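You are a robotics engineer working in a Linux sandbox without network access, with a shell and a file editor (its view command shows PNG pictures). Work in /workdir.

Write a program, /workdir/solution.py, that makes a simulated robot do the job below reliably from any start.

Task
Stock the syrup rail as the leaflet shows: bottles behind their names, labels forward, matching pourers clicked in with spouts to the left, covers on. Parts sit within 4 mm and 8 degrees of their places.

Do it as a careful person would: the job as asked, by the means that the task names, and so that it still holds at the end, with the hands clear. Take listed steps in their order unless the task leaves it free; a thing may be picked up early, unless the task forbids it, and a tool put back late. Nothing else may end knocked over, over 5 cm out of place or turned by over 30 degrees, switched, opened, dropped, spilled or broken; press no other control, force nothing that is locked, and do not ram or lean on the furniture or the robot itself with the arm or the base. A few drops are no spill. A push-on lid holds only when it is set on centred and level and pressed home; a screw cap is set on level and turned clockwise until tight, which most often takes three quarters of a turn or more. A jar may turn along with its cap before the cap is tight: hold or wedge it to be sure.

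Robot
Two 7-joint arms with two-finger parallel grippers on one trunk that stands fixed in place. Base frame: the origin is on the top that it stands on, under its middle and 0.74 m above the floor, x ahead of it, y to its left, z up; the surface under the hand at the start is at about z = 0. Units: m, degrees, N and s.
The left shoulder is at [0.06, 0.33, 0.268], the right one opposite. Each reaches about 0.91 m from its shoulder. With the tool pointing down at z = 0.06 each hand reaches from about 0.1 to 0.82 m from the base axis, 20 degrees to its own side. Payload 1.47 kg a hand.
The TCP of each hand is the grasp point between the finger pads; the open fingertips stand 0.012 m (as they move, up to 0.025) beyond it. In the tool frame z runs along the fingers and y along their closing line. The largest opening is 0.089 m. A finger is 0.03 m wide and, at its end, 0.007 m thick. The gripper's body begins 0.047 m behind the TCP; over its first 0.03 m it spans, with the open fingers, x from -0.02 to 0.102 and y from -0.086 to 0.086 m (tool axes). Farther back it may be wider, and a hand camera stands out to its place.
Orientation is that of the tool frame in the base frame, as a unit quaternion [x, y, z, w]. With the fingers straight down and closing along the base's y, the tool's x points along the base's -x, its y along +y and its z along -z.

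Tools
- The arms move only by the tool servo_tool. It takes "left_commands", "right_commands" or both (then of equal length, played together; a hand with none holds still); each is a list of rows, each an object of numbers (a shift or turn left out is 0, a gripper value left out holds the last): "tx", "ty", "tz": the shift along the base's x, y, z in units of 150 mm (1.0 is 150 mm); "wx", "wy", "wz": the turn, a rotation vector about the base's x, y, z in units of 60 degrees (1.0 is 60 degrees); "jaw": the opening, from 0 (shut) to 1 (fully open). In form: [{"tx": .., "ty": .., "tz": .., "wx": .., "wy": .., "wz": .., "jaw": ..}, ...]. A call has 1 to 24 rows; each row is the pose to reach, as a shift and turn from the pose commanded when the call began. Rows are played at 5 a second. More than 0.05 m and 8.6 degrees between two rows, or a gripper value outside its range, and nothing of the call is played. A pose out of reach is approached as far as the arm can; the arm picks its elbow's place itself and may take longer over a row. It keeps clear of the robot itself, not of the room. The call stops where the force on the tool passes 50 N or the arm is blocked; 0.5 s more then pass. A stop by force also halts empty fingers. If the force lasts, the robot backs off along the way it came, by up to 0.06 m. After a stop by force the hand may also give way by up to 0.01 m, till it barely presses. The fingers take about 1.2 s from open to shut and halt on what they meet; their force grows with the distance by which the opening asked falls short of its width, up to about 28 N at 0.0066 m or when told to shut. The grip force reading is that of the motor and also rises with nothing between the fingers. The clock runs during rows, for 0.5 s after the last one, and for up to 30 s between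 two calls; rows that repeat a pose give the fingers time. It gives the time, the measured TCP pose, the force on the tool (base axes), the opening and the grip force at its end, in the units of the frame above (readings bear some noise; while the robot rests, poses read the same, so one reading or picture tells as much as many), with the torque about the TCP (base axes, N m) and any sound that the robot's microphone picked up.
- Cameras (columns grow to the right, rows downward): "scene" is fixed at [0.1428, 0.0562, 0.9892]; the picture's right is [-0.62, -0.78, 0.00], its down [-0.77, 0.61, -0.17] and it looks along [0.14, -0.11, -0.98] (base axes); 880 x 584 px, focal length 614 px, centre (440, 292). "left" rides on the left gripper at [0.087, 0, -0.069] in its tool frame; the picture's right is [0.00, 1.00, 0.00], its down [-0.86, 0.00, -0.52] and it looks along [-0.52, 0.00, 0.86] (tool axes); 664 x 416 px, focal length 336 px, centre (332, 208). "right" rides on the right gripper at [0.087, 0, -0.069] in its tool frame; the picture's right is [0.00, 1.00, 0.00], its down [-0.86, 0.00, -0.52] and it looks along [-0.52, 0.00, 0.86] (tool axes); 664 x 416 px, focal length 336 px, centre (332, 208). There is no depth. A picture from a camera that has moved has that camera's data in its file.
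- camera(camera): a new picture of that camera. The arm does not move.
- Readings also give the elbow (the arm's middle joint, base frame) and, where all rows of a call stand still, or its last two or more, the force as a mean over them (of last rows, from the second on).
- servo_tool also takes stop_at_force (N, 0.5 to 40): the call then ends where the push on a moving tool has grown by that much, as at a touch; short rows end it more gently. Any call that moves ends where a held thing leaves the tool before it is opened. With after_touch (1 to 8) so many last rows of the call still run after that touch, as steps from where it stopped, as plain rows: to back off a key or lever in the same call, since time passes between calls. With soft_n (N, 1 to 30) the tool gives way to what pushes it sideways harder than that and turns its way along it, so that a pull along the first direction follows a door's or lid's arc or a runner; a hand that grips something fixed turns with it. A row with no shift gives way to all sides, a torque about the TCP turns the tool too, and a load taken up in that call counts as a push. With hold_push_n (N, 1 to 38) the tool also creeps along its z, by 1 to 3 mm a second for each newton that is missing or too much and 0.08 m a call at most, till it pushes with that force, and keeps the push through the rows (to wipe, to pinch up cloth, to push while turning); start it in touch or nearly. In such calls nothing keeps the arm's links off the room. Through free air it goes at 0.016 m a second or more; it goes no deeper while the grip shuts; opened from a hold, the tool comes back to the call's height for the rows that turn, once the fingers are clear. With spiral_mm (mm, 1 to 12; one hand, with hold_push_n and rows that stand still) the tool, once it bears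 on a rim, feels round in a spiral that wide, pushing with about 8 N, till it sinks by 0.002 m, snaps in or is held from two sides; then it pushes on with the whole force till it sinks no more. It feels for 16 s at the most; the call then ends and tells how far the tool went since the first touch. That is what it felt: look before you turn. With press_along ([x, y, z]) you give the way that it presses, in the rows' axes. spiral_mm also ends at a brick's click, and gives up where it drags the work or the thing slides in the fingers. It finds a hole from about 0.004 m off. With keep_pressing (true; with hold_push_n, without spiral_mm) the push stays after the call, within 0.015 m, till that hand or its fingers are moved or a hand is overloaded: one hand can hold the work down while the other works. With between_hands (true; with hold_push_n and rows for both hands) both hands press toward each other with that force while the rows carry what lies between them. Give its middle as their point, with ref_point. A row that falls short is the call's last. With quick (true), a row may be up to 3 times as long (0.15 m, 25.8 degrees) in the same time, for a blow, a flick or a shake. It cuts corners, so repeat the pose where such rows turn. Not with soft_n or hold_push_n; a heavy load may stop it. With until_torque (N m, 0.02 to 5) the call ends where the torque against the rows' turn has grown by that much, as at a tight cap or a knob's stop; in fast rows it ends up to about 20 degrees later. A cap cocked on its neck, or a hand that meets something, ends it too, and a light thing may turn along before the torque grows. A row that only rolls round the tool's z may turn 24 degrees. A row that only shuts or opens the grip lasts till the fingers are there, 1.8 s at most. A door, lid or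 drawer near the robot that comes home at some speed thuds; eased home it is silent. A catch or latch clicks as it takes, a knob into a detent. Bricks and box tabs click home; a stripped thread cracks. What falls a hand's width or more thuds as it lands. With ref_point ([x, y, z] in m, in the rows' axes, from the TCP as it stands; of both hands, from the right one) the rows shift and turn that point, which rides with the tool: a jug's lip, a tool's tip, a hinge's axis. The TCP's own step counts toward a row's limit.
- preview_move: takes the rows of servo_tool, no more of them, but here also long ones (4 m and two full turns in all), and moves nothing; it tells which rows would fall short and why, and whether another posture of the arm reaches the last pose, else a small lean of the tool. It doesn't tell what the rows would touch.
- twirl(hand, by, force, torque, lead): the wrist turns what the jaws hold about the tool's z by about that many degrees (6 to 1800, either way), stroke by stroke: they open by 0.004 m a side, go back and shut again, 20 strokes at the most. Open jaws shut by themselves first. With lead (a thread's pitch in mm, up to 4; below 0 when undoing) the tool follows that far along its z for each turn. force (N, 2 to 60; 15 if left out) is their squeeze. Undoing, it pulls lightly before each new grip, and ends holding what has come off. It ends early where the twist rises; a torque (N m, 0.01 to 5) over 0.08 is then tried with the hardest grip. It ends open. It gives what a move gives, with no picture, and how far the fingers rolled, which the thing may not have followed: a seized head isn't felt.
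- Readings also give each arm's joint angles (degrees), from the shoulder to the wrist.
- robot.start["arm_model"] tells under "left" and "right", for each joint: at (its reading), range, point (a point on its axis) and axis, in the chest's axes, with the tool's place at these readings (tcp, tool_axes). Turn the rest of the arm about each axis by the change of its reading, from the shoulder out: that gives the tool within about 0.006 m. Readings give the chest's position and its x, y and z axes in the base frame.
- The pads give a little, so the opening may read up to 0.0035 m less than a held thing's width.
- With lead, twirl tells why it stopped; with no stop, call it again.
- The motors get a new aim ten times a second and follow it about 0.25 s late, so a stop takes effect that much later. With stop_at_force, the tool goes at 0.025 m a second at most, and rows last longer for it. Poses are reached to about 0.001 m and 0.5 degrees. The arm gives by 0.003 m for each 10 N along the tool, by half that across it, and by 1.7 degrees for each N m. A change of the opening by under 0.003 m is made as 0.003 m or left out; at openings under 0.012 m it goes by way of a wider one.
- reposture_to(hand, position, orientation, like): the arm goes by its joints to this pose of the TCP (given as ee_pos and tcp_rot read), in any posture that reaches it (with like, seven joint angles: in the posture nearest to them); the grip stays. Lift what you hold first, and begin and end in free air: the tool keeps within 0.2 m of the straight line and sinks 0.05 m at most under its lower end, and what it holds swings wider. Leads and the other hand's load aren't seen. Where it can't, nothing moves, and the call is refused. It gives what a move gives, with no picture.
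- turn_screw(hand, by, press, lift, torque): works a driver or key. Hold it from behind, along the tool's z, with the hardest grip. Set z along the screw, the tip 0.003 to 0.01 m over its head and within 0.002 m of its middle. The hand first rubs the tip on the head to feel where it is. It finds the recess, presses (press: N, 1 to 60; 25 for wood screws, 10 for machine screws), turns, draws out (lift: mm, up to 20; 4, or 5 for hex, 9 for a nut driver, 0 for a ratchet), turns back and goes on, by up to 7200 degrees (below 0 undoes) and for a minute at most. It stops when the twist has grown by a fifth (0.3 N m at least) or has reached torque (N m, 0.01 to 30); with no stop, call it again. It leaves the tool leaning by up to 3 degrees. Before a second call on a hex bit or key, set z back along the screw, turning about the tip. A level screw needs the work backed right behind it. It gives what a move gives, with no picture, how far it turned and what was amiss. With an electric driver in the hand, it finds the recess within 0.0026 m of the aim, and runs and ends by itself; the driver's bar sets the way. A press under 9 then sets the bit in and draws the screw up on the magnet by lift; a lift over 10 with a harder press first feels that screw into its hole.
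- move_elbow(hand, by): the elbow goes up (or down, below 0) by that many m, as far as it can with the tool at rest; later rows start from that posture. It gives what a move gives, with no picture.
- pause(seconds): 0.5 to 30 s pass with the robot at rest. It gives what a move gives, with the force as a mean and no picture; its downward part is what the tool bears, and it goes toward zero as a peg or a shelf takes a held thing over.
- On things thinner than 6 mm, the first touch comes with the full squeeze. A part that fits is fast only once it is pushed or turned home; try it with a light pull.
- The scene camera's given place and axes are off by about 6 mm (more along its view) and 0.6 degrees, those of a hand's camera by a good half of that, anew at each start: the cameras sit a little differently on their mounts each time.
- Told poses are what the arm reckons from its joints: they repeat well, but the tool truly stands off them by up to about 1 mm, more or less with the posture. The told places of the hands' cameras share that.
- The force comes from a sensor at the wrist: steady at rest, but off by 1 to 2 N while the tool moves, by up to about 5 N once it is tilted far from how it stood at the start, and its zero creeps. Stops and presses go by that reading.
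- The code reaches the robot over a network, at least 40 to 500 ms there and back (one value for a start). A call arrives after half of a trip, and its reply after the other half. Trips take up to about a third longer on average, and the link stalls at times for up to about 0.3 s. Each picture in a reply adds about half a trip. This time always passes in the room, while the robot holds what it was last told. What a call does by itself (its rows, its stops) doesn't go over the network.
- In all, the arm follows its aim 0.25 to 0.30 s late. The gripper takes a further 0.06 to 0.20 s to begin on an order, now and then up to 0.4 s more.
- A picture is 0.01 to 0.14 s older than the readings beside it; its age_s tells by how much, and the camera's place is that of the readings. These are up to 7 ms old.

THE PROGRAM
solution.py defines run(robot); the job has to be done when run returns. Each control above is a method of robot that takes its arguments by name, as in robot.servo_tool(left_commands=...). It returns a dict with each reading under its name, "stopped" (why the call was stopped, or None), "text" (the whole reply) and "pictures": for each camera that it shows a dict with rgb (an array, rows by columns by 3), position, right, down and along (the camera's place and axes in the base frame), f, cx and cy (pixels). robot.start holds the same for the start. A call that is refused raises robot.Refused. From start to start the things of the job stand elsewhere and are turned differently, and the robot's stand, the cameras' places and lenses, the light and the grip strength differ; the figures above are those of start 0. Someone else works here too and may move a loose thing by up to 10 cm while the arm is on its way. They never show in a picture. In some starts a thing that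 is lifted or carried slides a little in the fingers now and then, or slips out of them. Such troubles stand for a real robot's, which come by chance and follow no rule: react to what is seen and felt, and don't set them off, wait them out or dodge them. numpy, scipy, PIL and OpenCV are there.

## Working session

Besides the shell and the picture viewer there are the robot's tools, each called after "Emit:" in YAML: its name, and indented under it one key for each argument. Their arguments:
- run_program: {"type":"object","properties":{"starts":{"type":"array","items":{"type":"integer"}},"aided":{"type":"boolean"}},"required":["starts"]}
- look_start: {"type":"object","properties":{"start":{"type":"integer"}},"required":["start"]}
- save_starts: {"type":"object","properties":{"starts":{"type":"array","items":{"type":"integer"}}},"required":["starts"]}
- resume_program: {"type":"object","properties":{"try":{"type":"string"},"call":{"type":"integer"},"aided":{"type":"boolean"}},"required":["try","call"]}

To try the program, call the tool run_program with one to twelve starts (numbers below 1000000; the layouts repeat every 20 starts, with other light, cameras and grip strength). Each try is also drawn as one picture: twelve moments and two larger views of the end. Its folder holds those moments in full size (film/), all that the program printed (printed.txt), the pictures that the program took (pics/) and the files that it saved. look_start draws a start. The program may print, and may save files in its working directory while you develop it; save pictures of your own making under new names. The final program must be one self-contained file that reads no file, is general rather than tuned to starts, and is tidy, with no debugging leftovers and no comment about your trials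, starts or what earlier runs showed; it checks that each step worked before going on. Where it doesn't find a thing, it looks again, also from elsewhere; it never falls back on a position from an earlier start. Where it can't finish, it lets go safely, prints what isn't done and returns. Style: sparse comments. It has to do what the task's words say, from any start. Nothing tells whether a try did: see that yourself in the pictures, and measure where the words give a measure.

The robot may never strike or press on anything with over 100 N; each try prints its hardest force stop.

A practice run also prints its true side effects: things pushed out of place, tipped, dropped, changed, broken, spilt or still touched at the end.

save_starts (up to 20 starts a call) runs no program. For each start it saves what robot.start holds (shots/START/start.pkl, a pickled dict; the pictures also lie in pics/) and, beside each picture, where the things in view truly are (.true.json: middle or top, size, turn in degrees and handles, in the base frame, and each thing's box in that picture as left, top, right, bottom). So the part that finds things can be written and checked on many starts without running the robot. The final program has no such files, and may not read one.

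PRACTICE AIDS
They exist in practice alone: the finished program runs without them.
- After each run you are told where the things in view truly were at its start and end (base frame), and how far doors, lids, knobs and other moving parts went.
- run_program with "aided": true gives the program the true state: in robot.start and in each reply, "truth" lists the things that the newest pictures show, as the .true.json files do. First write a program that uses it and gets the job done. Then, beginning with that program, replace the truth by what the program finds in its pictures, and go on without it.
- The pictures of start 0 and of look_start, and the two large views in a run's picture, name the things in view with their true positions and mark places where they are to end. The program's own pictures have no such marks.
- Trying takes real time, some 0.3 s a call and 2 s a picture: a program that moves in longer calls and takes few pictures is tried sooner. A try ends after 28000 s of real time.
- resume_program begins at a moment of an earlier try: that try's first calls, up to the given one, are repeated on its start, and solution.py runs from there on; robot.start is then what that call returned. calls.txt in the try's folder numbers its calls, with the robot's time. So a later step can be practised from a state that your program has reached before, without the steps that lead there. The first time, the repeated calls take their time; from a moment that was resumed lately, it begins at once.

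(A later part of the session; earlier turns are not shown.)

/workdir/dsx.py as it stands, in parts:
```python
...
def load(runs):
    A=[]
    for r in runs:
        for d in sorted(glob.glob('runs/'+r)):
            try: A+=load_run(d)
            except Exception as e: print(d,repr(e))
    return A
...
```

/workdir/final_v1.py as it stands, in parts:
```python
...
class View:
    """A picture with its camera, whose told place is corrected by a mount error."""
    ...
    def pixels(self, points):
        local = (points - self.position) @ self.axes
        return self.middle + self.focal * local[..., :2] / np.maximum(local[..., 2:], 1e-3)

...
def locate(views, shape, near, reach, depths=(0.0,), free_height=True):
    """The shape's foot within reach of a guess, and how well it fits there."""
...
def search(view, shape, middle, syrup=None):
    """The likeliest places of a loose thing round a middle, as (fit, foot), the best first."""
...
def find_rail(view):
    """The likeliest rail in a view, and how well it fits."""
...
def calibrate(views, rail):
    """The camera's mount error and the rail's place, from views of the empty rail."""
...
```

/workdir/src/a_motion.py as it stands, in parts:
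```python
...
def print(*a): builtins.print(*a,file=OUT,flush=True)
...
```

```bash
cd /workdir && cp final_v1.py solution.py && sed -n '/== cover honey/,$p' runs/044_start318244/log.txt | grep -v "FINAL\|choose\|low \|route\|slide\|SHOT\|target\|j7" | cut -c1-170 | head -120
```

```text
== cover honey 691.3 call 542
  survey [' 0.83 e1', ' 0.77 e1']
    observe  #105 c548 h-61 l6 fit 0.10 [ 402.058 -292.745   13.215] err [21.6 70.4  1.2] tilt 0
SETBACK the cover is not where it was expected width 0.0464 [  0.393  -0.299   0.106 -61.027   6.      0.   ]
  survey [' 0.80 e1', ' 0.80 e1']
    observe  #109 c559 h-107 l24 fit 0.76 [ 382.057 -363.039   10.32 ] err [ 1.6  0.1 -1.7] tilt 0
    observe  #110 c562 h-25 l24 fit 0.84 [ 380.254 -362.668   12.287] err [-0.2  0.5  0.3] tilt 0
    around   #111 c567 h-45 l18 fit 0.91 [ 380.843 -362.508   12.283] err [0.4 0.7 0.3] tilt 0
    held     #112 c578 h-24 l18 fit 0.71 [401.123  -0.207 233.01 ] err [-0.3 -0.   1. ] tilt 0
    down True 0.8 1.2 0.0312
    covered 0.72
== cover grenadine 747.3 call 585
  survey [' 0.79 e1']
    observe  #115 c591 h-114 l0 fit 0.84 [ 323.687 -300.319   12.627] err [ 1.2 -1.1  0.6] tilt 0
    observe  #116 c594 h-27 l0 fit 0.70 [ 323.743 -299.975   12.173] err [ 1.3 -0.8  0.2] tilt 0
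    around   #117 c599 h-67 l0 fit 0.81 [ 323.319 -299.283   12.168] err [ 0.9 -0.1  0.2] tilt 0
    held     #118 c610 h-50 l0 fit 0.75 [400.91  -69.189 232.701] err [-0.5  1.  -0.3] tilt 0
    down True -0.1 0.8 0.0319
    covered 0.7
== cover mint 785.7 call 617
  survey []
  survey [' 0.80 e1']
    observe  #122 c626 h-30 l16 fit 0.87 [ 310.118 -362.801   11.77 ] err [-0.3  0.4 -0.2] tilt 0
    observe  #123 c629 h-110 l16 fit 0.84 [ 311.36  -364.039   14.013] err [ 0.9 -0.9  2. ] tilt 0
    around   #124 c634 h-70 l12 fit 0.80 [ 312.102 -364.232   14.013] err [ 1.6 -1.1  2. ] tilt 0
    held     #125 c645 h-54 l12 fit 0.71 [ 401.179 -139.917  232.278] err [ 0.7 -0.7  2.3] tilt 0
    down True 1.7 1.6 0.0315
    covered 0.73
== cover violet 830.4 call 652
  survey []
  survey []
  survey []
  survey []
  survey []
  survey []
  survey []
  survey []
SETBACK the cover was not found standing width 0.0456 [   0.26   -0.06    0.39 -170.      0.      0.  ]
  survey []
  fallen? [(0.67, array([0.226, 0.278])), (0.64, array([0.391, 0.144])), (0.55, array([0.514, 0.098])), (0.57, array([0.365, 0.145])), (0.58, array([0.325, 0.21 ])), (0.5
    lie #139 c691 fit 0.11 [0.241 0.286 0.038] az -177 tilt 91 true 0 err [-158.974  285.001 -148.472]
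    lie #141 c697 fit 0.36 [0.394 0.139 0.028] az 2 tilt 91 true 0 err [  -6.111  138.466 -157.536]
    lie #143 c703 fit 0.27 [0.312 0.206 0.015] az 0 tilt 91 true 0 err [ -88.407  205.494 -171.082]
    lie #145 c709 fit 0.34 [0.367 0.139 0.028] az 2 tilt 91 true 0 err [ -33.128  138.318 -158.025]
    lie #147 c715 fit 0.38 [0.251 0.129 0.042] az -89 tilt 91 true 0 err [-149.401  127.998 -144.121]
    lie #149 c721 fit 0.36 [0.53 0.08 0.03] az -91 tilt 91 true 0 err [ 129.931   79.532 -156.139]
  survey []
  fallen? [(0.55, array([0.271, 0.14 ])), (0.43, array([ 0.166, -0.119])), (0.41, array([ 0.172, -0.014])), (0.51, array([ 0.068, -0.027])), (0.44, array([ 0.163, -0.258]
    lie #152 c733 fit 0.36 [0.256 0.14  0.025] az 179 tilt 91 true 0 err [-144.151  139.198 -161.243]
    views 0 [ 0.068 -0.027  0.023]
  survey []
  fallen? [(0.71, array([ 0.45 , -0.363])), (0.56, array([ 0.242, -0.403])), (0.53, array([ 0.169, -0.474])), (0.48, array([ 0.164, -0.25 ])), (0.46, array([ 0.147, -0.37
    views 1 [ 0.45  -0.363  0.023]
    lie #156 c749 fit 0.30 [ 0.227 -0.412  0.012] az 179 tilt 91 true 91 err [-224.949  -47.798  -16.819]
    views 0 [ 0.169 -0.474  0.023]
  survey []
  fallen? [(0.75, array([ 0.453, -0.36 ])), (0.43, array([ 0.516, -0.425])), (0.39, array([ 0.429, -0.488])), (0.39, array([ 0.46 , -0.488])), (0.41, array([ 0.484, -0.15
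  survey []
  fallen? [(0.65, array([ 0.451, -0.364])), (0.46, array([0.221, 0.146])), (0.43, array([0.081, 0.114])), (0.47, array([ 0.161, -0.038])), (0.45, array([ 0.171, -0.249]))
  survey []
  fallen? [(0.53, array([0.517, 0.288])), (0.51, array([0.156, 0.286])), (0.47, array([0.116, 0.229])), (0.38, array([0.154, 0.127])), (0.4, array([0.263, 0.19 ])), (0.48
    lie #161 c768 fit 0.24 [0.523 0.279 0.038] az 1 tilt 91 true 0 err [ 122.526  278.376 -148.297]
    lie #163 c776 fit 0.16 [0.139 0.297 0.015] az -97 tilt 91 true 0 err [-261.44   296.35  -170.692]
  survey []
  fallen? [(0.53, array([0.172, 0.261])), (0.46, array([0.159, 0.142])), (0.47, array([0.243, 0.131])), (0.47, array([ 0.169, -0.034])), (0.38, array([ 0.169, -0.291])), 
    lie #166 c787 fit 0.13 [0.162 0.271 0.019] az 172 tilt 91 true 0 err [-238.429  269.889 -166.99 ]
  survey []
  fallen? [(0.77, array([ 0.452, -0.36 ])), (0.43, array([0.475, 0.198])), (0.37, array([ 0.476, -0.483])), (0.37, array([ 0.431, -0.408])), (0.37, array([ 0.431, -0.408]
SETBACK the cover was not found standing width 0.0456 [   0.26   -0.06    0.39 -170.      0.      0.  ]
  survey []
  fallen? [(0.66, array([0.212, 0.289])), (0.61, array([0.39 , 0.144])), (0.56, array([0.512, 0.093])), (0.58, array([0.326, 0.21 ])), (0.57, array([0.243, 0.128])), (0.5
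    lie #172 c804 fit 0.14 [0.202 0.303 0.041] az -7 tilt 91 true 0 err [-198.576  302.005 -144.904]
    lie #174 c810 fit 0.29 [0.379 0.136 0.036] az 89 tilt 81.76685494655129 true 0 err [ -21.491  135.38  -149.865]
    lie #176 c816 fit 0.30 [0.318 0.202 0.01 ] az -178 tilt 91 true 0 err [ -82.767  201.445 -176.295]
    lie #178 c822 fit 0.34 [0.247 0.132 0.035] az -91 tilt 91 true 0 err [-153.098  131.514 -151.275]
    lie #180 c828 fit 0.28 [0.378 0.133 0.037] az -93 tilt 91 true 0 err [ -22.655  132.201 -149.491]
    lie #182 c836 fit 0.26 [0.522 0.077 0.041] az -89 tilt 91 true 0 err [ 121.96    76.121 -145.295]
  survey []
  fallen? [(0.58, array([0.244, 0.141])), (0.54, array([0.27 , 0.141])), (0.44, array([ 0.162, -0.12 ])), (0.51, array([ 0.068, -0.028])), (0.39, array([0.181, 0.003])), 
    lie #185 c848 fit 0.39 [0.266 0.126 0.031] az -1 tilt 91 true 0 err [-134.414  124.872 -155.129]
    views 0 [ 0.068 -0.028  0.023]
  survey []
  fallen? [(0.68, array([ 0.45 , -0.363])), (0.55, array([ 0.239, -0.403])), (0.54, array([ 0.164, -0.477])), (0.5, array([ 0.144, -0.375])), (0.46, array([ 0.163, -0.25 
    views 1 [ 0.45  -0.363  0.023]
    lie #189 c864 fit 0.29 [ 0.224 -0.412  0.012] az 2 tilt 91 true 91 err [-227.745  -47.575  -16.791]
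    views 0 [ 0.164 -0.477  0.023]
  survey []
  fallen? [(0.75, array([ 0.453, -0.36 ])), (0.45, array([ 0.517, -0.425])), (0.41, array([0.516, 0.089])), (0.39, array([ 0.431, -0.489])), (0.39, array([ 0.431, -0.489]
  survey []
  fallen? [(0.67, array([ 0.451, -0.365])), (0.49, array([0.222, 0.144])), (0.43, array([0.085, 0.114])), (0.47, array([ 0.171, -0.249])), (0.46, array([ 0.166, -0.251]))
  survey []
  fallen? [(0.48, array([0.505, 0.261])), (0.52, array([0.157, 0.282])), (0.41, array([0.265, 0.186])), (0.5, array([0.307, 0.138])), (0.34, array([0.153, 0.127])), (0.46
      ! 877 servo_tool ['the left forearm leant on something, up to 35 N', 'hardest press of base, trunk or arm so far: 32 N', 'stops so far: 1', 'stopped in row 11 (left
SETBACK stopped in row 11 (left hand): the arm was blocked (forearm on something outside); the commanded pose is now the measured one width 0.0456 [   0.256    0.162    0
      ! 879 servo_tool ['hardest press of base, trunk or arm so far: 32 N', 'stops so far: 1']
      ! 880 servo_tool ['hardest press of base, trunk or arm so far: 32 N', 'stops so far: 1']
      ! 881 reposture_to ['hardest press of base, trunk or arm so far: 32 N', 'stops so far: 1']
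      ! 884 servo_tool ['hardest press of base, trunk or arm so far: 32 N', 'stops so far: 1']
  survey []
  fallen? [(0.67, array([0.231, 0.285])), (0.62, array([0.391, 0.144])), (0.58, array([0.328, 0.214])), (0.58, array([0.331, 0.225])), (0.57, array([0.493, 0.052])), (0.5
      ! 887 servo_tool ['hardest press of base, trunk or arm so far: 32 N', 'stops so far: 1']
      ! 890 servo_tool ['hardest press of base, trunk or arm so far: 32 N', 'stops so far: 1']
    lie #197 c891 fit 0.13 [0.244 0.284 0.042] az 176 tilt 91 true 0 err [-156.121  283.573 -144.226]
      ! 893 servo_tool ['hardest press of base, trunk or arm so far: 32 N', 'stops so far: 1']
      ! 896 servo_tool ['hardest press of base, trunk or arm so far: 32 N', 'stops so far: 1']
    lie #199 c897 fit 0.35 [0.387 0.141 0.024] az 178 tilt 91 true 0 err [ -13.79   139.886 -162.034]
      ! 899 servo_tool ['hardest press of base, trunk or arm so far: 32 N', 'stops so far: 1']
      ! 902 servo_tool ['hardest press of base, trunk or arm so far: 32 N', 'stops so far: 1']
    lie #201 c903 fit 0.21 [0.353 0.205 0.03 ] az -179 tilt 91 true 0 err [ -46.994  203.875 -155.727]
      ! 905 servo_tool ['hardest press of base, trunk or arm so far: 32 N', 'stops so far: 1']
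      ! 908 servo_tool ['hardest press of base, trunk or arm so far: 32 N', 'stops so far: 1']
      ! 909 servo_tool ['hardest press of base, trunk or arm so far: 32 N', 'stops so far: 1']
      ! 910 servo_tool ['hardest press of base, trunk or arm so far: 32 N', 'stops so far: 1']
    lie #203 c911 fit 0.23 [0.498 0.067 0.024] az -88 tilt 91 true 0 err [  97.066   66.008 -162.215]
      ! 913 servo_tool ['hardest press of base, trunk or arm so far: 32 N', 'stops so far: 1']
      ! 914 servo_tool ['hardest press of base, trunk or arm so far: 32 N', 'stops so far: 1']
      ! 915 servo_tool ['hardest press of base, trunk or arm so far: 32 N', 'stops so far: 1']
      ! 918 servo_tool ['hardest press of base, trunk or arm so far: 32 N', 'stops so far: 1']
    lie #205 c919 fit 0.35 [0.358 0.136 0.033] az 3 tilt 91 true 0 err [ -42.828  135.211 -153.319]
      ! 921 servo_tool ['hardest press of base, trunk or arm so far: 32 N', 'stops so far: 1']
```

```bash
cd /workdir && python3 - <<'E'
import pickle,glob,numpy as np
from PIL import Image, ImageDraw
L=pickle.load(open('runs/044_start318244/log.pkl','rb'))['log']
for i in range(98,110):
    print(i+1,L[i]['side'],L[i]['tag'],np.round(L[i]['pose'],3),[(t['centre'],t['tilt']) for t in L[i]['truth'] if 'cover' in t['name']])
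fs=sorted(glob.glob('runs/044_start318244/pics/*.png'),key=lambda f:int(f.split('/')[-1].split('_')[0]))
print(len(fs),len(L))
k=[i for i,e in enumerate(L) if e['side']=='scene']; print(k)
idx=[103,104,105]+[j for j in k if 185<j<200][:3]
im=Image.new('RGB',(1660,700))
for n,i in enumerate(idx):
    t=Image.open(fs[i]).convert('RGB').resize((553,350)); ImageDraw.Draw(t).text((3,3),str(i+1),fill=(255,255,0)); im.paste(t,(553*(n%3),350*(n//3)))
im.save('v/s.png')
E
grep -h "SETBACK" runs/044_start318244/log.txt | cut -c1-250; grep -c "leant" runs/044_start318244/log.txt; grep -l "leant" runs/*/log.txt
```

```text
99 left observe [   0.391   -0.228    0.251 -124.487    2.       0.   ] [([0.31, -0.365, 0.039], 0), ([0.322, -0.301, 0.039], 0), ([0.38, -0.365, 0.039], 0), ([0.392, -0.301, 0.039], 0)]
100 left observe [ 3.84000e-01 -2.03000e-01  2.51000e-01 -2.04487e+02  0.00000e+00
  0.00000e+00] [([0.31, -0.365, 0.039], 0), ([0.322, -0.301, 0.039], 0), ([0.38, -0.365, 0.039], 0), ([0.392, -0.301, 0.039], 0)]
101 left around [   0.402   -0.211    0.176 -117.712    0.       0.   ] [([0.31, -0.365, 0.039], 0), ([0.322, -0.301, 0.039], 0), ([0.38, -0.365, 0.039], 0), ([0.392, -0.301, 0.039], 0)]
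102 left observe [   0.39    -0.227    0.25  -124.487    2.       0.   ] [([0.31, -0.365, 0.039], 0), ([0.322, -0.301, 0.039], 0), ([0.38, -0.365, 0.039], 0), ([0.392, -0.301, 0.039], 0)]
103 left observe [ 3.84000e-01 -2.03000e-01  2.50000e-01 -2.04487e+02  0.00000e+00
  0.00000e+00] [([0.31, -0.365, 0.039], 0), ([0.322, -0.301, 0.039], 0), ([0.38, -0.365, 0.039], 0), ([0.392, -0.301, 0.039], 0)]
104 left survey [   0.29    -0.229    0.31  -111.027    0.       0.   ] [([0.31, -0.365, 0.039], 0), ([0.322, -0.301, 0.039], 0), ([0.38, -0.365, 0.039], 0), ([0.392, -0.301, 0.039], 0)]
105 left observe [  0.393  -0.299   0.106 -61.027   6.      0.   ] [([0.31, -0.365, 0.039], 0), ([0.322, -0.301, 0.039], 0), ([0.38, -0.365, 0.039], 0), ([0.451, -0.366, 0.03], 89)]
106 scene  [  0.393  -0.299   0.106 -61.027   6.      0.   ] [([0.31, -0.365, 0.039], 0), ([0.322, -0.301, 0.039], 0), ([0.38, -0.365, 0.039], 0), ([0.451, -0.366, 0.029], 91)]
107 scene  [ 3.0000e-01  5.0000e-02  3.9000e-01 -5.0054e+01 -1.5200e-01  5.5000e-02] [([0.31, -0.365, 0.039], 0), ([0.322, -0.301, 0.039], 0), ([0.38, -0.365, 0.039], 0), ([0.451, -0.366, 0.029], 91)]
108 left survey [   0.278   -0.238    0.31  -112.364    0.       0.   ] [([0.31, -0.365, 0.039], 0), ([0.322, -0.301, 0.039], 0), ([0.38, -0.365, 0.039], 0), ([0.451, -0.366, 0.029], 91)]
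109 left observe [ 3.81000e-01 -3.62000e-01  1.06000e-01 -1.07364e+02  2.40000e+01
  0.00000e+00] [([0.31, -0.365, 0.039], 0), ([0.322, -0.301, 0.039], 0), ([0.38, -0.365, 0.039], 0), ([0.451, -0.366, 0.029], 91)]
110 left observe [  0.382  -0.363   0.104 -25.076  24.      0.   ] [([0.31, -0.365, 0.039], 0), ([0.322, -0.301, 0.039], 0), ([0.38, -0.365, 0.039], 0), ([0.451, -0.366, 0.029], 91)]
336 333
[81, 82, 105, 106, 134, 135, 167, 168, 192, 193, 221, 222, 244, 245, 275, 276, 302, 303, 329, 330, 331]
SETBACK stopped in row 6 (left hand): the held thing left the tool; the commanded pose is now the measured one width 0.0 [  0.28   -0.02    0.133 -54.668  -0.154   0.049]
SETBACK the cover is not where it was expected width 0.0464 [  0.393  -0.299   0.106 -61.027   6.      0.   ]
SETBACK the cover was not found standing width 0.0456 [   0.26   -0.06    0.39 -170.      0.      0.  ]
SETBACK the cover was not found standing width 0.0456 [   0.26   -0.06    0.39 -170.      0.      0.  ]
SETBACK stopped in row 11 (left hand): the arm was blocked (forearm on something outside); the commanded pose is now the measured one width 0.0456 [   0.256    0.162    0.236 -112.422   17.306    1.45 ]
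SETBACK the cover was not found standing width 0.0456 [   0.26   -0.06    0.39 -170.      0.      0.  ]
SETBACK stopped in row 12 (left hand): the arm was blocked (forearm on something outside); the commanded pose is now the measured one width 0.0456 [   0.251    0.204    0.21  -132.188   20.792    0.872]
SETBACK the cover was not found standing width 0.0456 [   0.26   -0.06    0.39 -170.      0.      0.  ]
SETBACK the cover was not found standing width 0.0456 [   0.26   -0.06    0.39 -170.      0.      0.  ]
SETBACK the cover was not found standing width 0.0456 [   0.26   -0.06    0.39 -170.      0.      0.  ]
2
runs/011_start20/log.txt
runs/044_start318244/log.txt
```

View /workdir/v/s.png

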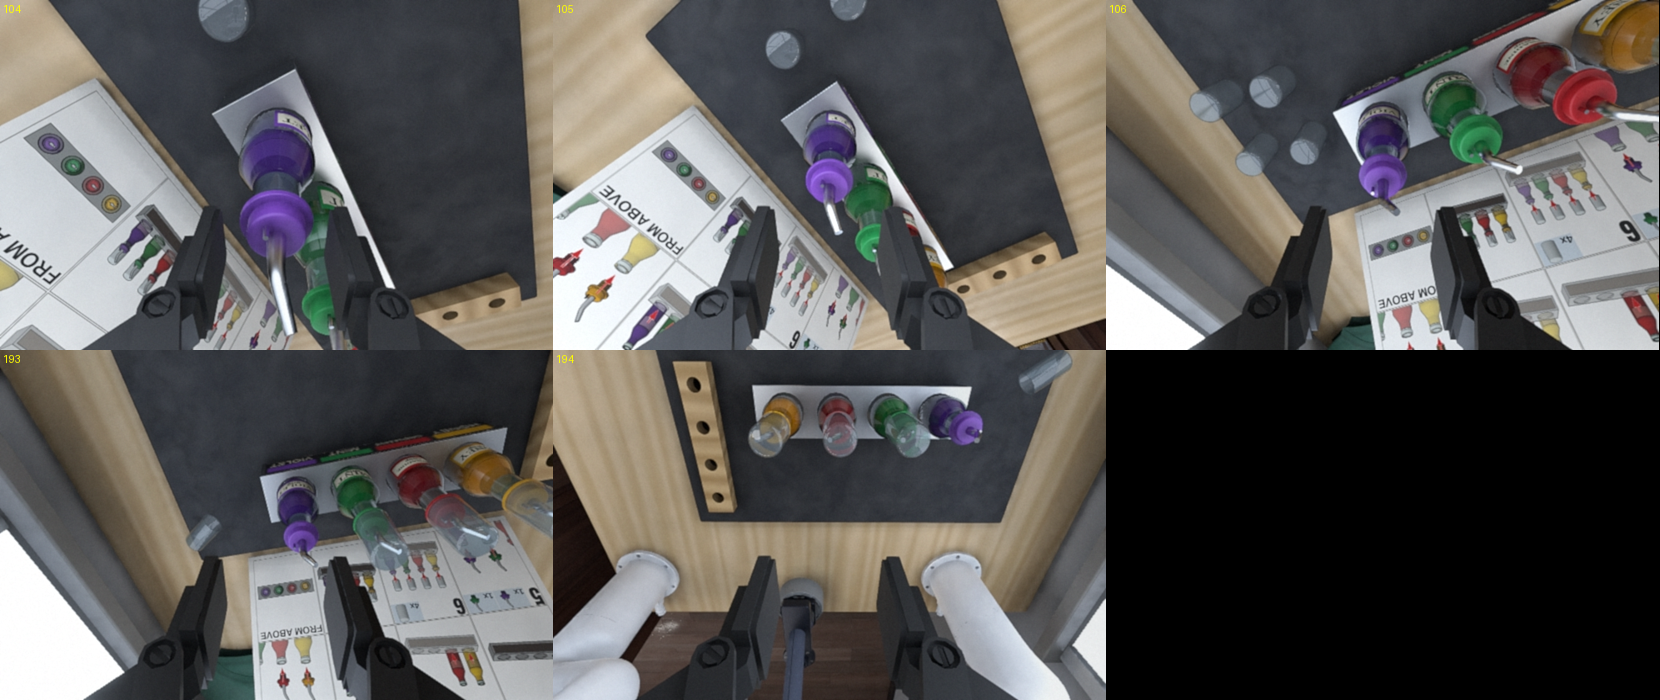

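```bash
cd /workdir && cat > off.py <<'E'
import glob,json,numpy as np
from PIL import Image
import importlib.util
def load(path='final_v1.py'):
    sp=importlib.util.spec_from_file_location('S',path); S=importlib.util.module_from_spec(sp); sp.loader.exec_module(S); return S
def pics(run,side='left'): return sorted(glob.glob(f'runs/{run}/pics/*_{side}.png'),key=lambda f:int(f.split('/')[-1].split('_')[0]))
def pic(f): return dict(json.load(open(f[:-3]+'json')),rgb=np.array(Image.open(f).convert('RGB')))
def calib(S,run):
    fs=pics(run); V=[S.View(pic(f),np.zeros(6)) for f in fs[1:5]]
    rail,fit=S.find_rail(V[0]); return S.calibrate(V,rail)
np.set_printoptions(suppress=True,precision=3,linewidth=200)
E
python3 - <<'E'
from off import *
S=load(); run='043_start318244'; mount,rail=calib(S,run); fs=pics(run); print(mount*1e3,rail.middle,rail.turn)
V=lambda i:S.View(pic(fs[i]),mount)
for i in (134,153,165,178,189,190):
    print(i,[(round(f,2),p) for f,p in S.search(V(i),S.COVER,rail.middle)[:3]])
near=S.search(V(134),S.COVER,rail.middle)[0][1]
for i in (135,136,137,138,157,158,159,160,161,191,192,193,194):
    v=V(i); foot,fit=S.locate([v],S.COVER,near,0.012,free_height=False); print(i,v.position,foot,round(fit,2))
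for a in (135,137,191,193):
    print(a,S.locate([V(a),V(a+1)],S.COVER,np.r_[near[:2],0],0.02,(0,.006,.012,.018)))
from PIL import ImageDraw
im=Image.new('RGB',(1328,832+416))
for n,i in enumerate((135,136,137,138,178,183)):
    im.paste(Image.open(fs[i]).convert('RGB'),(664*(n%2),416*(n//2)))
d=ImageDraw.Draw(im)
for n,i in ((4,178),(5,183)):
    v=V(i)
    for y in (-.5,-.55,-.6,-.65,-.7):
        P=v.pixels(np.array([[x,y,0] for x in np.linspace(0.1,.6,11)]))+[664*(n%2),416*(n//2)]
        for p in P:
            if 832<p[1]<1248 and 664*(n%2)<p[0]<664*(n%2+1): d.ellipse([p[0]-2,p[1]-2,p[0]+2,p[1]+2],fill=(255,0,0))
im.save('v/s.png')
E
```

```text
[ -3.764   3.238  -4.171   6.158  13.886 -12.02 ] [ 0.4   -0.103  0.062] 0.7274218900535522
134 [(0.74, array([ 0.285, -0.249,  0.012])), (0.48, array([ 0.433, -0.178,  0.012])), (0.44, array([0.284, 0.144, 0.012]))]
153 [(0.83, array([ 0.285, -0.248,  0.012])), (0.5, array([ 0.359, -0.119,  0.012])), (0.44, array([ 0.163, -0.257,  0.012]))]
165 [(0.73, array([ 0.286, -0.249,  0.012])), (0.49, array([ 0.432, -0.178,  0.012])), (0.43, array([ 0.393, -0.042,  0.012]))]
178 [(0.81, array([ 0.285, -0.248,  0.012])), (0.44, array([ 0.398, -0.197,  0.012])), (0.43, array([ 0.161, -0.258,  0.012]))]
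189 [(0.77, array([ 0.285, -0.25 ,  0.012])), (0.66, array([ 0.474, -0.339,  0.012])), (0.49, array([ 0.564, -0.333,  0.012]))]
190 [(0.84, array([ 0.286, -0.249,  0.012])), (0.53, array([ 0.369, -0.163,  0.012])), (0.43, array([ 0.376, -0.033,  0.012]))]
135 [ 0.282 -0.335  0.203] [ 0.286 -0.248  0.012] 0.84
136 [ 0.202 -0.269  0.203] [ 0.285 -0.25   0.012] 0.84
137 [ 0.202 -0.271  0.192] [ 0.285 -0.25   0.012] 0.83
138 [ 0.362 -0.288  0.192] [ 0.284 -0.247  0.012] 0.84
157 [ 0.295 -0.222  0.194] [ 0.283 -0.245  0.012] 0.58
158 [ 0.364 -0.275  0.194] [ 0.284 -0.246  0.012] 0.86
159 [ 0.327 -0.177  0.194] [ 0.283 -0.248  0.012] 0.84
160 [ 0.329 -0.174  0.193] [ 0.283 -0.248  0.012] 0.84
161 [ 0.258 -0.331  0.191] [ 0.286 -0.249  0.012] 0.83
191 [ 0.365 -0.243  0.195] [ 0.282 -0.247  0.012] 0.85
192 [ 0.314 -0.335  0.195] [ 0.285 -0.247  0.012] 0.83
193 [ 0.318 -0.327  0.193] [ 0.285 -0.247  0.012] 0.84
194 [ 0.362 -0.286  0.193] [ 0.284 -0.247  0.012] 0.85
135 (array([ 0.286, -0.25 ,  0.012]), 0.795746326507113)
137 (array([ 0.286, -0.25 ,  0.012]), 0.5889932497039302)
191 (array([ 0.285, -0.248,  0.013]), 0.7262353765532037)
193 (array([ 0.285, -0.247,  0.013]), 0.8377012216406821)
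```

View /workdir/v/s.png

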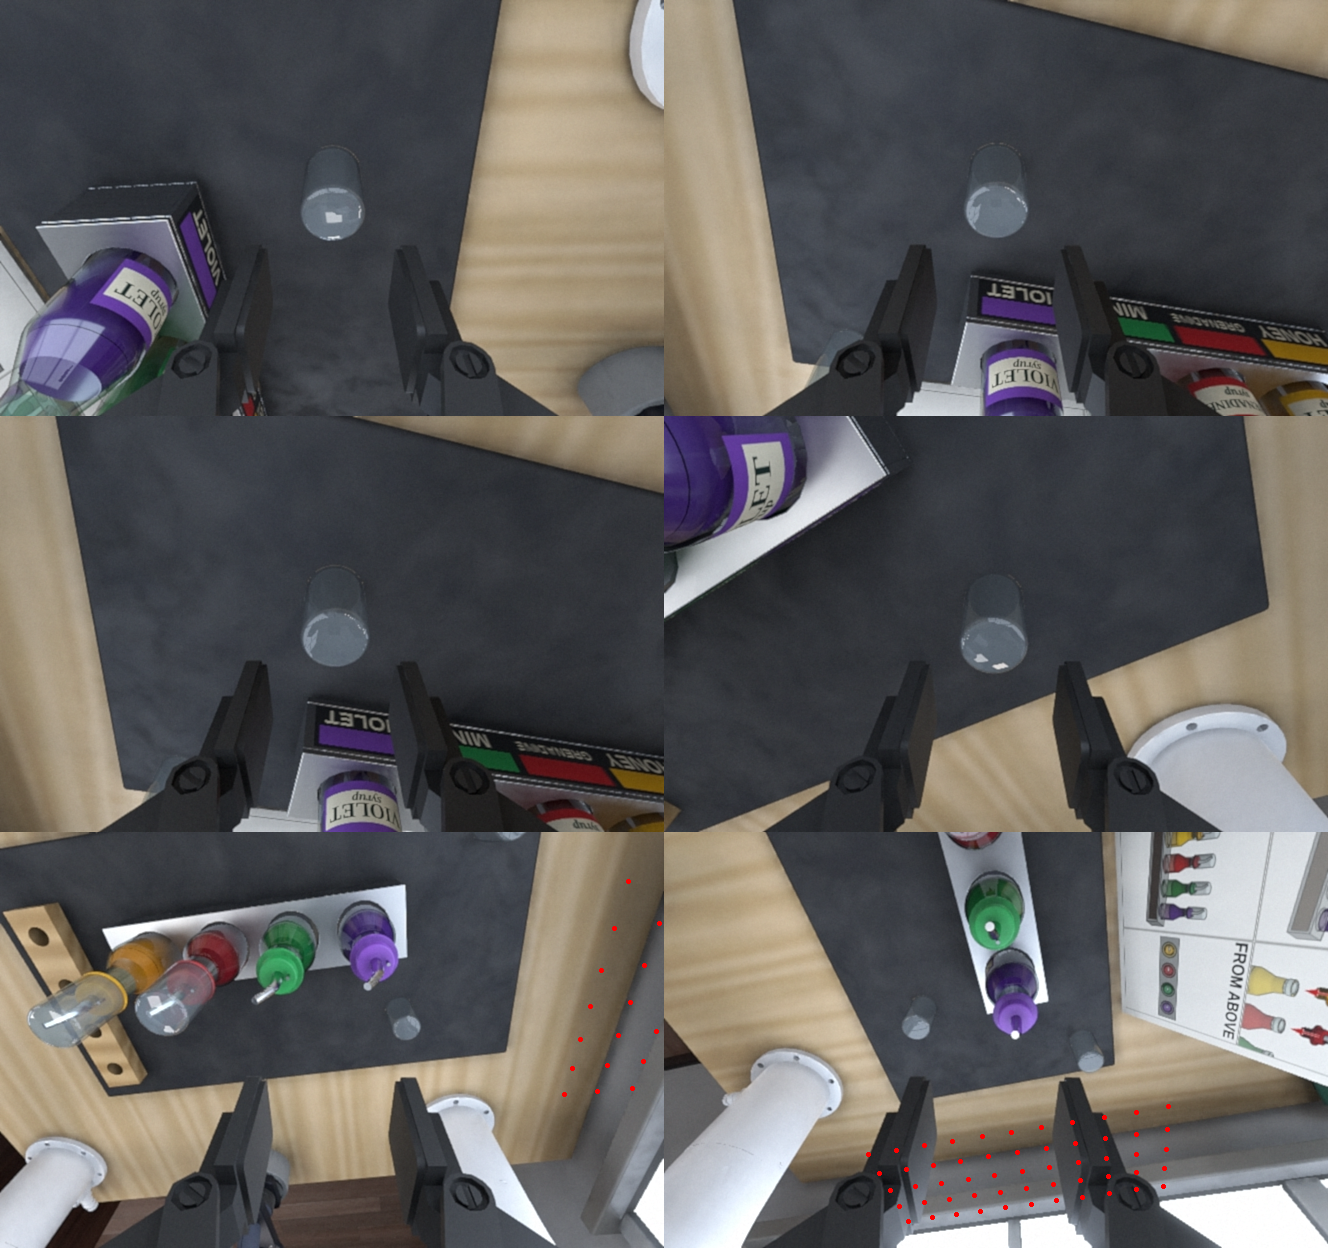

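```bash
cd /workdir && ls && wc -l src/*.py final_v1.py && cmp solution.py final_v1.py && cat build.py ed.py mkres.py src/dev.py
```

```text
base0.py
build.py
cal0.py
covp.pkl
ds.py
dsx.py
e.py
ed.py
final_v1.py
fits.py
fl.py
fl2.py
lib0.py
m1.py
mkres.py
mount0.npy
mv.py
off.py
pics
plan.py
runs
sheet.py
shots
sl.py
slips.py
solution.py
src
src_bak1
src_bak2
src_bak3
src_bak4
start0
t.py
t2.py
truth_all.txt
v
vis0.py
   217 src/a_aided.py
    90 src/a_motion.py
   111 src/dev.py
   650 src/j1.py
   199 src/m1.py
    32 src/probe1.py
    34 src/probe2.py
   345 src/v1.py
    68 src/v2.py
   132 src/v3.py
    27 src/x_bfall.py
    10 src/x_bottles.py
    37 src/x_cfall.py
    17 src/x_cov.py
    60 src/x_drop.py
    45 src/x_fall.py
    29 src/x_hang.py
    37 src/x_near.py
    10 src/x_prep.py
    12 src/x_r.py
    25 src/x_t.py
  1367 final_v1.py
  3554 total
import sys
src=''.join(open(f'src/{n}.py').read() for n in ('v1','v2','v3','m1','j1'))
if sys.argv[1]=='final':
    src=''.join(l for l in src.splitlines(True) if not l.rstrip().endswith('#DEV'))
else:
    src+=''.join(open(f'src/{n}.py').read() for n in ['dev']+sys.argv[2:])
open('solution.py','w').write(src); compile(src,'solution.py','exec'); print(len(src.splitlines()),'lines')
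def sub(path,*pairs):
    s=open(path).read()
    for a,b in zip(pairs[::2],pairs[1::2]):
        assert s.count(a)==1,(s.count(a),a)
        s=s.replace(a,b)
    open(path,'w').write(s)
def cut(path,a,b,new):
    s=open(path).read(); i=s.index(a); j=s.index(b,i+1)
    open(path,'w').write(s[:i]+new+s[j:])
import sys
run,shape,syrup=sys.argv[1:4]
open('src/x_r.py','w').write(f'''

def _run(robot):
    job = Job(robot)
    DEV.restore(job, '/workdir/runs/{run}/state_{shape}_{syrup}.pkl')
    shape = {shape.upper()}
    job.upset.add(shape.name); job.last_seen = job.arm.position
    job.things = [t for t in job.things if not (t.shape is shape and t.syrup in ('{syrup}', None) and t not in job.placed.values())]
    try:
        job.stock(shape, '{syrup}')
    except Setback as s:
        DEV.say('FAILED', s)
''')


import pickle, traceback, time as _time
np.set_printoptions(suppress=True, precision=3, linewidth=220)
PN = dict(honey='yellow', grenadine='red', mint='green', violet='purple')


class Dev:
    def __init__(s):
        s.out = open('log.txt', 'w'); s.log = []; s.truth = []; s.time = 0; s.bias = np.zeros(3); s.all = {}; s.job = None; s.calls = 0
    def say(s, *a):
        print(*a, file=s.out, flush=True)
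    def echo(s, tag, v):
        s.say(tag, np.array(v)[:, [0, 1, 3]].ravel() if len(v) else v); return v
    def step(s, job, shape, syrup):
        s.say('==', shape.name, syrup, s.time, 'call', s.calls)
        T = lambda t: (t.shape.name, t.syrup, t.foot)
        pickle.dump(dict(mount=job.mount, rail=(*job.rail.middle[:2], job.rail.turn), slots=job.slots, block=job.block, bias=s.bias, things=[T(t) for t in job.things if t not in job.placed.values()],
                         placed={k: T(t) for k, t in job.placed.items()}), open(f'state_{shape.name}_{syrup}.pkl', 'wb'))
    def restore(s, job, path):
        D = pickle.load(open(path, 'rb')); S = dict(bottle=BOTTLE, pourer=POURER, cover=COVER)
        job.mount, job.rail, job.slots, s.bias = D['mount'], Rail(*D['rail']), D['slots'], D['bias']
        job.things = [Thing(S[a], b, c) for a, b, c in D['things']]
        job.placed = {k: Thing(S[a], b, c) for k, (a, b, c) in D['placed'].items()}
        job.things += list(job.placed.values())
        job.last_seen, job.block = job.rail.middle, D.get('block', [])
    def wrap(s, robot):
        s.robot = robot
        class P:
            start = robot.start; Refused = robot.Refused
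            def __getattr__(p, n):
                def call(**k):
                    r = getattr(robot, n)(**k); s.calls += 1
                    s.time = r.get('time', s.time)
                    if n == 'camera':
                        s.truth = r.get('truth', [])
                        for t in s.truth: s.all[t['name']] = t
                        s.log.append(dict(tag='', what=None, side=k['camera'], pic={a: b for a, b in r['pictures'][k['camera']].items() if a != 'rgb'}, truth=s.truth, pos=s.job and s.job.arm.position, pose=s.job and s.job.arm.pose))
                    else:
                        extra = [l[:200] for l in r['text'].split('\n') if not l.startswith(('left', 'right', 'chest', 'time')) and l.strip()]
                        extra = [l for l in extra if 'as much as' not in l and 'every row' not in l and 'force on the tool ch' not in l and 'snap' not in l and not l.startswith('head ')]
                        if extra and n != 'preview_move': s.say('      !', s.calls, n, extra)
                        if 'left_joint angles' in r and (abs(r['left_joint angles'][6]) > 168 or n == 'reposture_to'): s.say('      j7', r['left_joint angles'])
                    return r
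                return call
        return P()
    def shot(s, thing=None):
        s.job.robot.camera(camera='scene')
        if thing:
            name = {'bottle': f'small {thing.syrup} bottle', 'pourer': f'{PN.get(thing.syrup)} pourer', 'cover': 'dust cover'}[thing.shape.name]
            s.say('    SHOT', s.calls, [(t['centre'], t['yaw'], t['tilt']) for t in s.truth if t['name'] == name])
    def true(s, thing, foot=None):
        name = {'bottle': f'small {thing.syrup} bottle', 'pourer': f'{PN.get(thing.syrup)} pourer', 'cover': 'dust cover'}[thing.shape.name]
        foot = thing.foot if foot is None else foot
        L = [(np.array([*t['centre'][:2], t['foot_top_z'][0]]) + s.bias, t) for t in s.truth if t['name'] == name]
        return min(L, key=lambda e: np.linalg.norm(e[0] - foot)) if L else (None, None)
    def calibrated(s, job, views):
        t = s.all.get('syrup rail')
        if t: s.bias = np.r_[job.rail.middle[:2] - t['centre'][:2], 0]
        s.say('calib', job.mount[:3] * 1e3, np.degrees(job.mount[3:]), 'bias', s.bias * 1e3, 'turn', round(job.rail.turn, 2), [round(job.rail.fit(v), 2) for v in views], s.time)
    def survey(s, found, job):
        s.log[-1]['tag'] = s.log[-1]['tag'] or 'survey'
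        o = []
        for fit, thing in found:
            f, t = s.true(thing)
            o.append(f'{thing.syrup or ""} {fit:.2f}' + (f' e{apart(f, thing.foot) * 1e3:.0f}' if t else f' {thing.foot[:2]}'))
        s.say('  survey', o)
    def located(s, tag, thing, foot, fit, job):
        s.log[-1].update(tag=tag, shape=thing.shape.name, syrup=thing.syrup, foot=foot, fit=fit)
        f, t = s.true(thing, foot)
        s.say(f'    {tag:8s} #{len(s.log)} c{s.calls} h{job.arm.pose[3]:.0f} l{job.arm.pose[4]:.0f} fit {fit:.2f}', foot * 1e3, *(('err', np.round((foot - f) * 1e3, 1), 'tilt', t['tilt']) if t else ()))
    def lie(s, shape, syrup, lie, views):
        if not lie: return s.say('    lie: views', len(views))
        name = {'bottle': f'small {syrup} bottle', 'pourer': f'{PN.get(syrup)} pourer', 'cover': 'dust cover'}[shape.name]
        for e in s.log[-2:]: e.update(tag='lie', shape=shape.name, syrup=syrup, foot=lie.hub, lie=tuple(lie))
        L = [t for t in s.truth if t['name'] == name]; t = L and min(L, key=lambda t: apart(t['centre'], lie.hub))
        mid = lie.hub + slanted(lie.azimuth, lie.tilt) * (dict(pourer=.035, cover=.027, bottle=.068)[shape.name] - FALLEN[shape.name].hub)
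        s.say(f'    lie #{len(s.log)} c{s.calls} fit {lie.fit:.2f}', lie.hub, 'az', round(wrap(lie.azimuth)), 'tilt', lie.tilt, *(('true', t['tilt'], 'err', (mid - s.bias - t['centre']) * 1e3) if t else ()))
    def inhand(s, job, foot):
        f, t = s.true(job.held, foot); a = job.arm; A = np.array([unit(a.pose[3]), unit(a.pose[3] + 90), UP]); e = a.position - job.held.shape.pinch * UP
        s.say('    slide est', A @ (foot - e) * 1e3, *(('true', A @ (f - e) * 1e3, 'tilt', t['tilt']) if t else ()))
    def angle(s, kind, thing, by):
        f, t = s.true(thing)
        s.say(f'    {kind} by {by:.1f}', *(('true', round(wrap(-90 - t['yaw']), 1), 'err', round(wrap(by + 90 + t['yaw']), 1)) if t else ()))
        return by
    def final(s):
        s.job.robot.camera(camera='scene'); T = s.truth
        s.job.robot.camera(camera='left')
        T = T + [t for t in s.truth if all(np.linalg.norm(np.array(t['centre']) - u['centre']) > .003 for u in T)]
        r = s.all.get('syrup rail')
        if not r: return
        s.say('FINAL rail', r['centre'], r['yaw'], 'time', s.time, 'calls', s.calls)
        for t in T:
            if 'bottle' in t['name'] or t['name'].endswith('pourer') or 'cover' in t['name']:
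                d = (np.array(t['centre']) - r['centre']) * 1e3
                s.say('FINAL', t['name'], round(d[0]), round(d[1]), t['foot_top_z'], 'yaw', round(wrap(t['yaw'] + 90)), 'tilt', t['tilt'])


DEV = Dev()
_run, _init = run, Job.__init__
def _init2(self, robot):
    _init(self, robot); DEV.job = self
Job.__init__ = _init2
def run(robot):
    try:
        _run(DEV.wrap(robot))
        DEV.final()
    except BaseException:
        DEV.say(traceback.format_exc()); raise
    finally:
        pickle.dump(dict(log=DEV.log, mount={'left': DEV.job.mount}, bias={'left': DEV.bias}), open('log.pkl', 'wb'))
```

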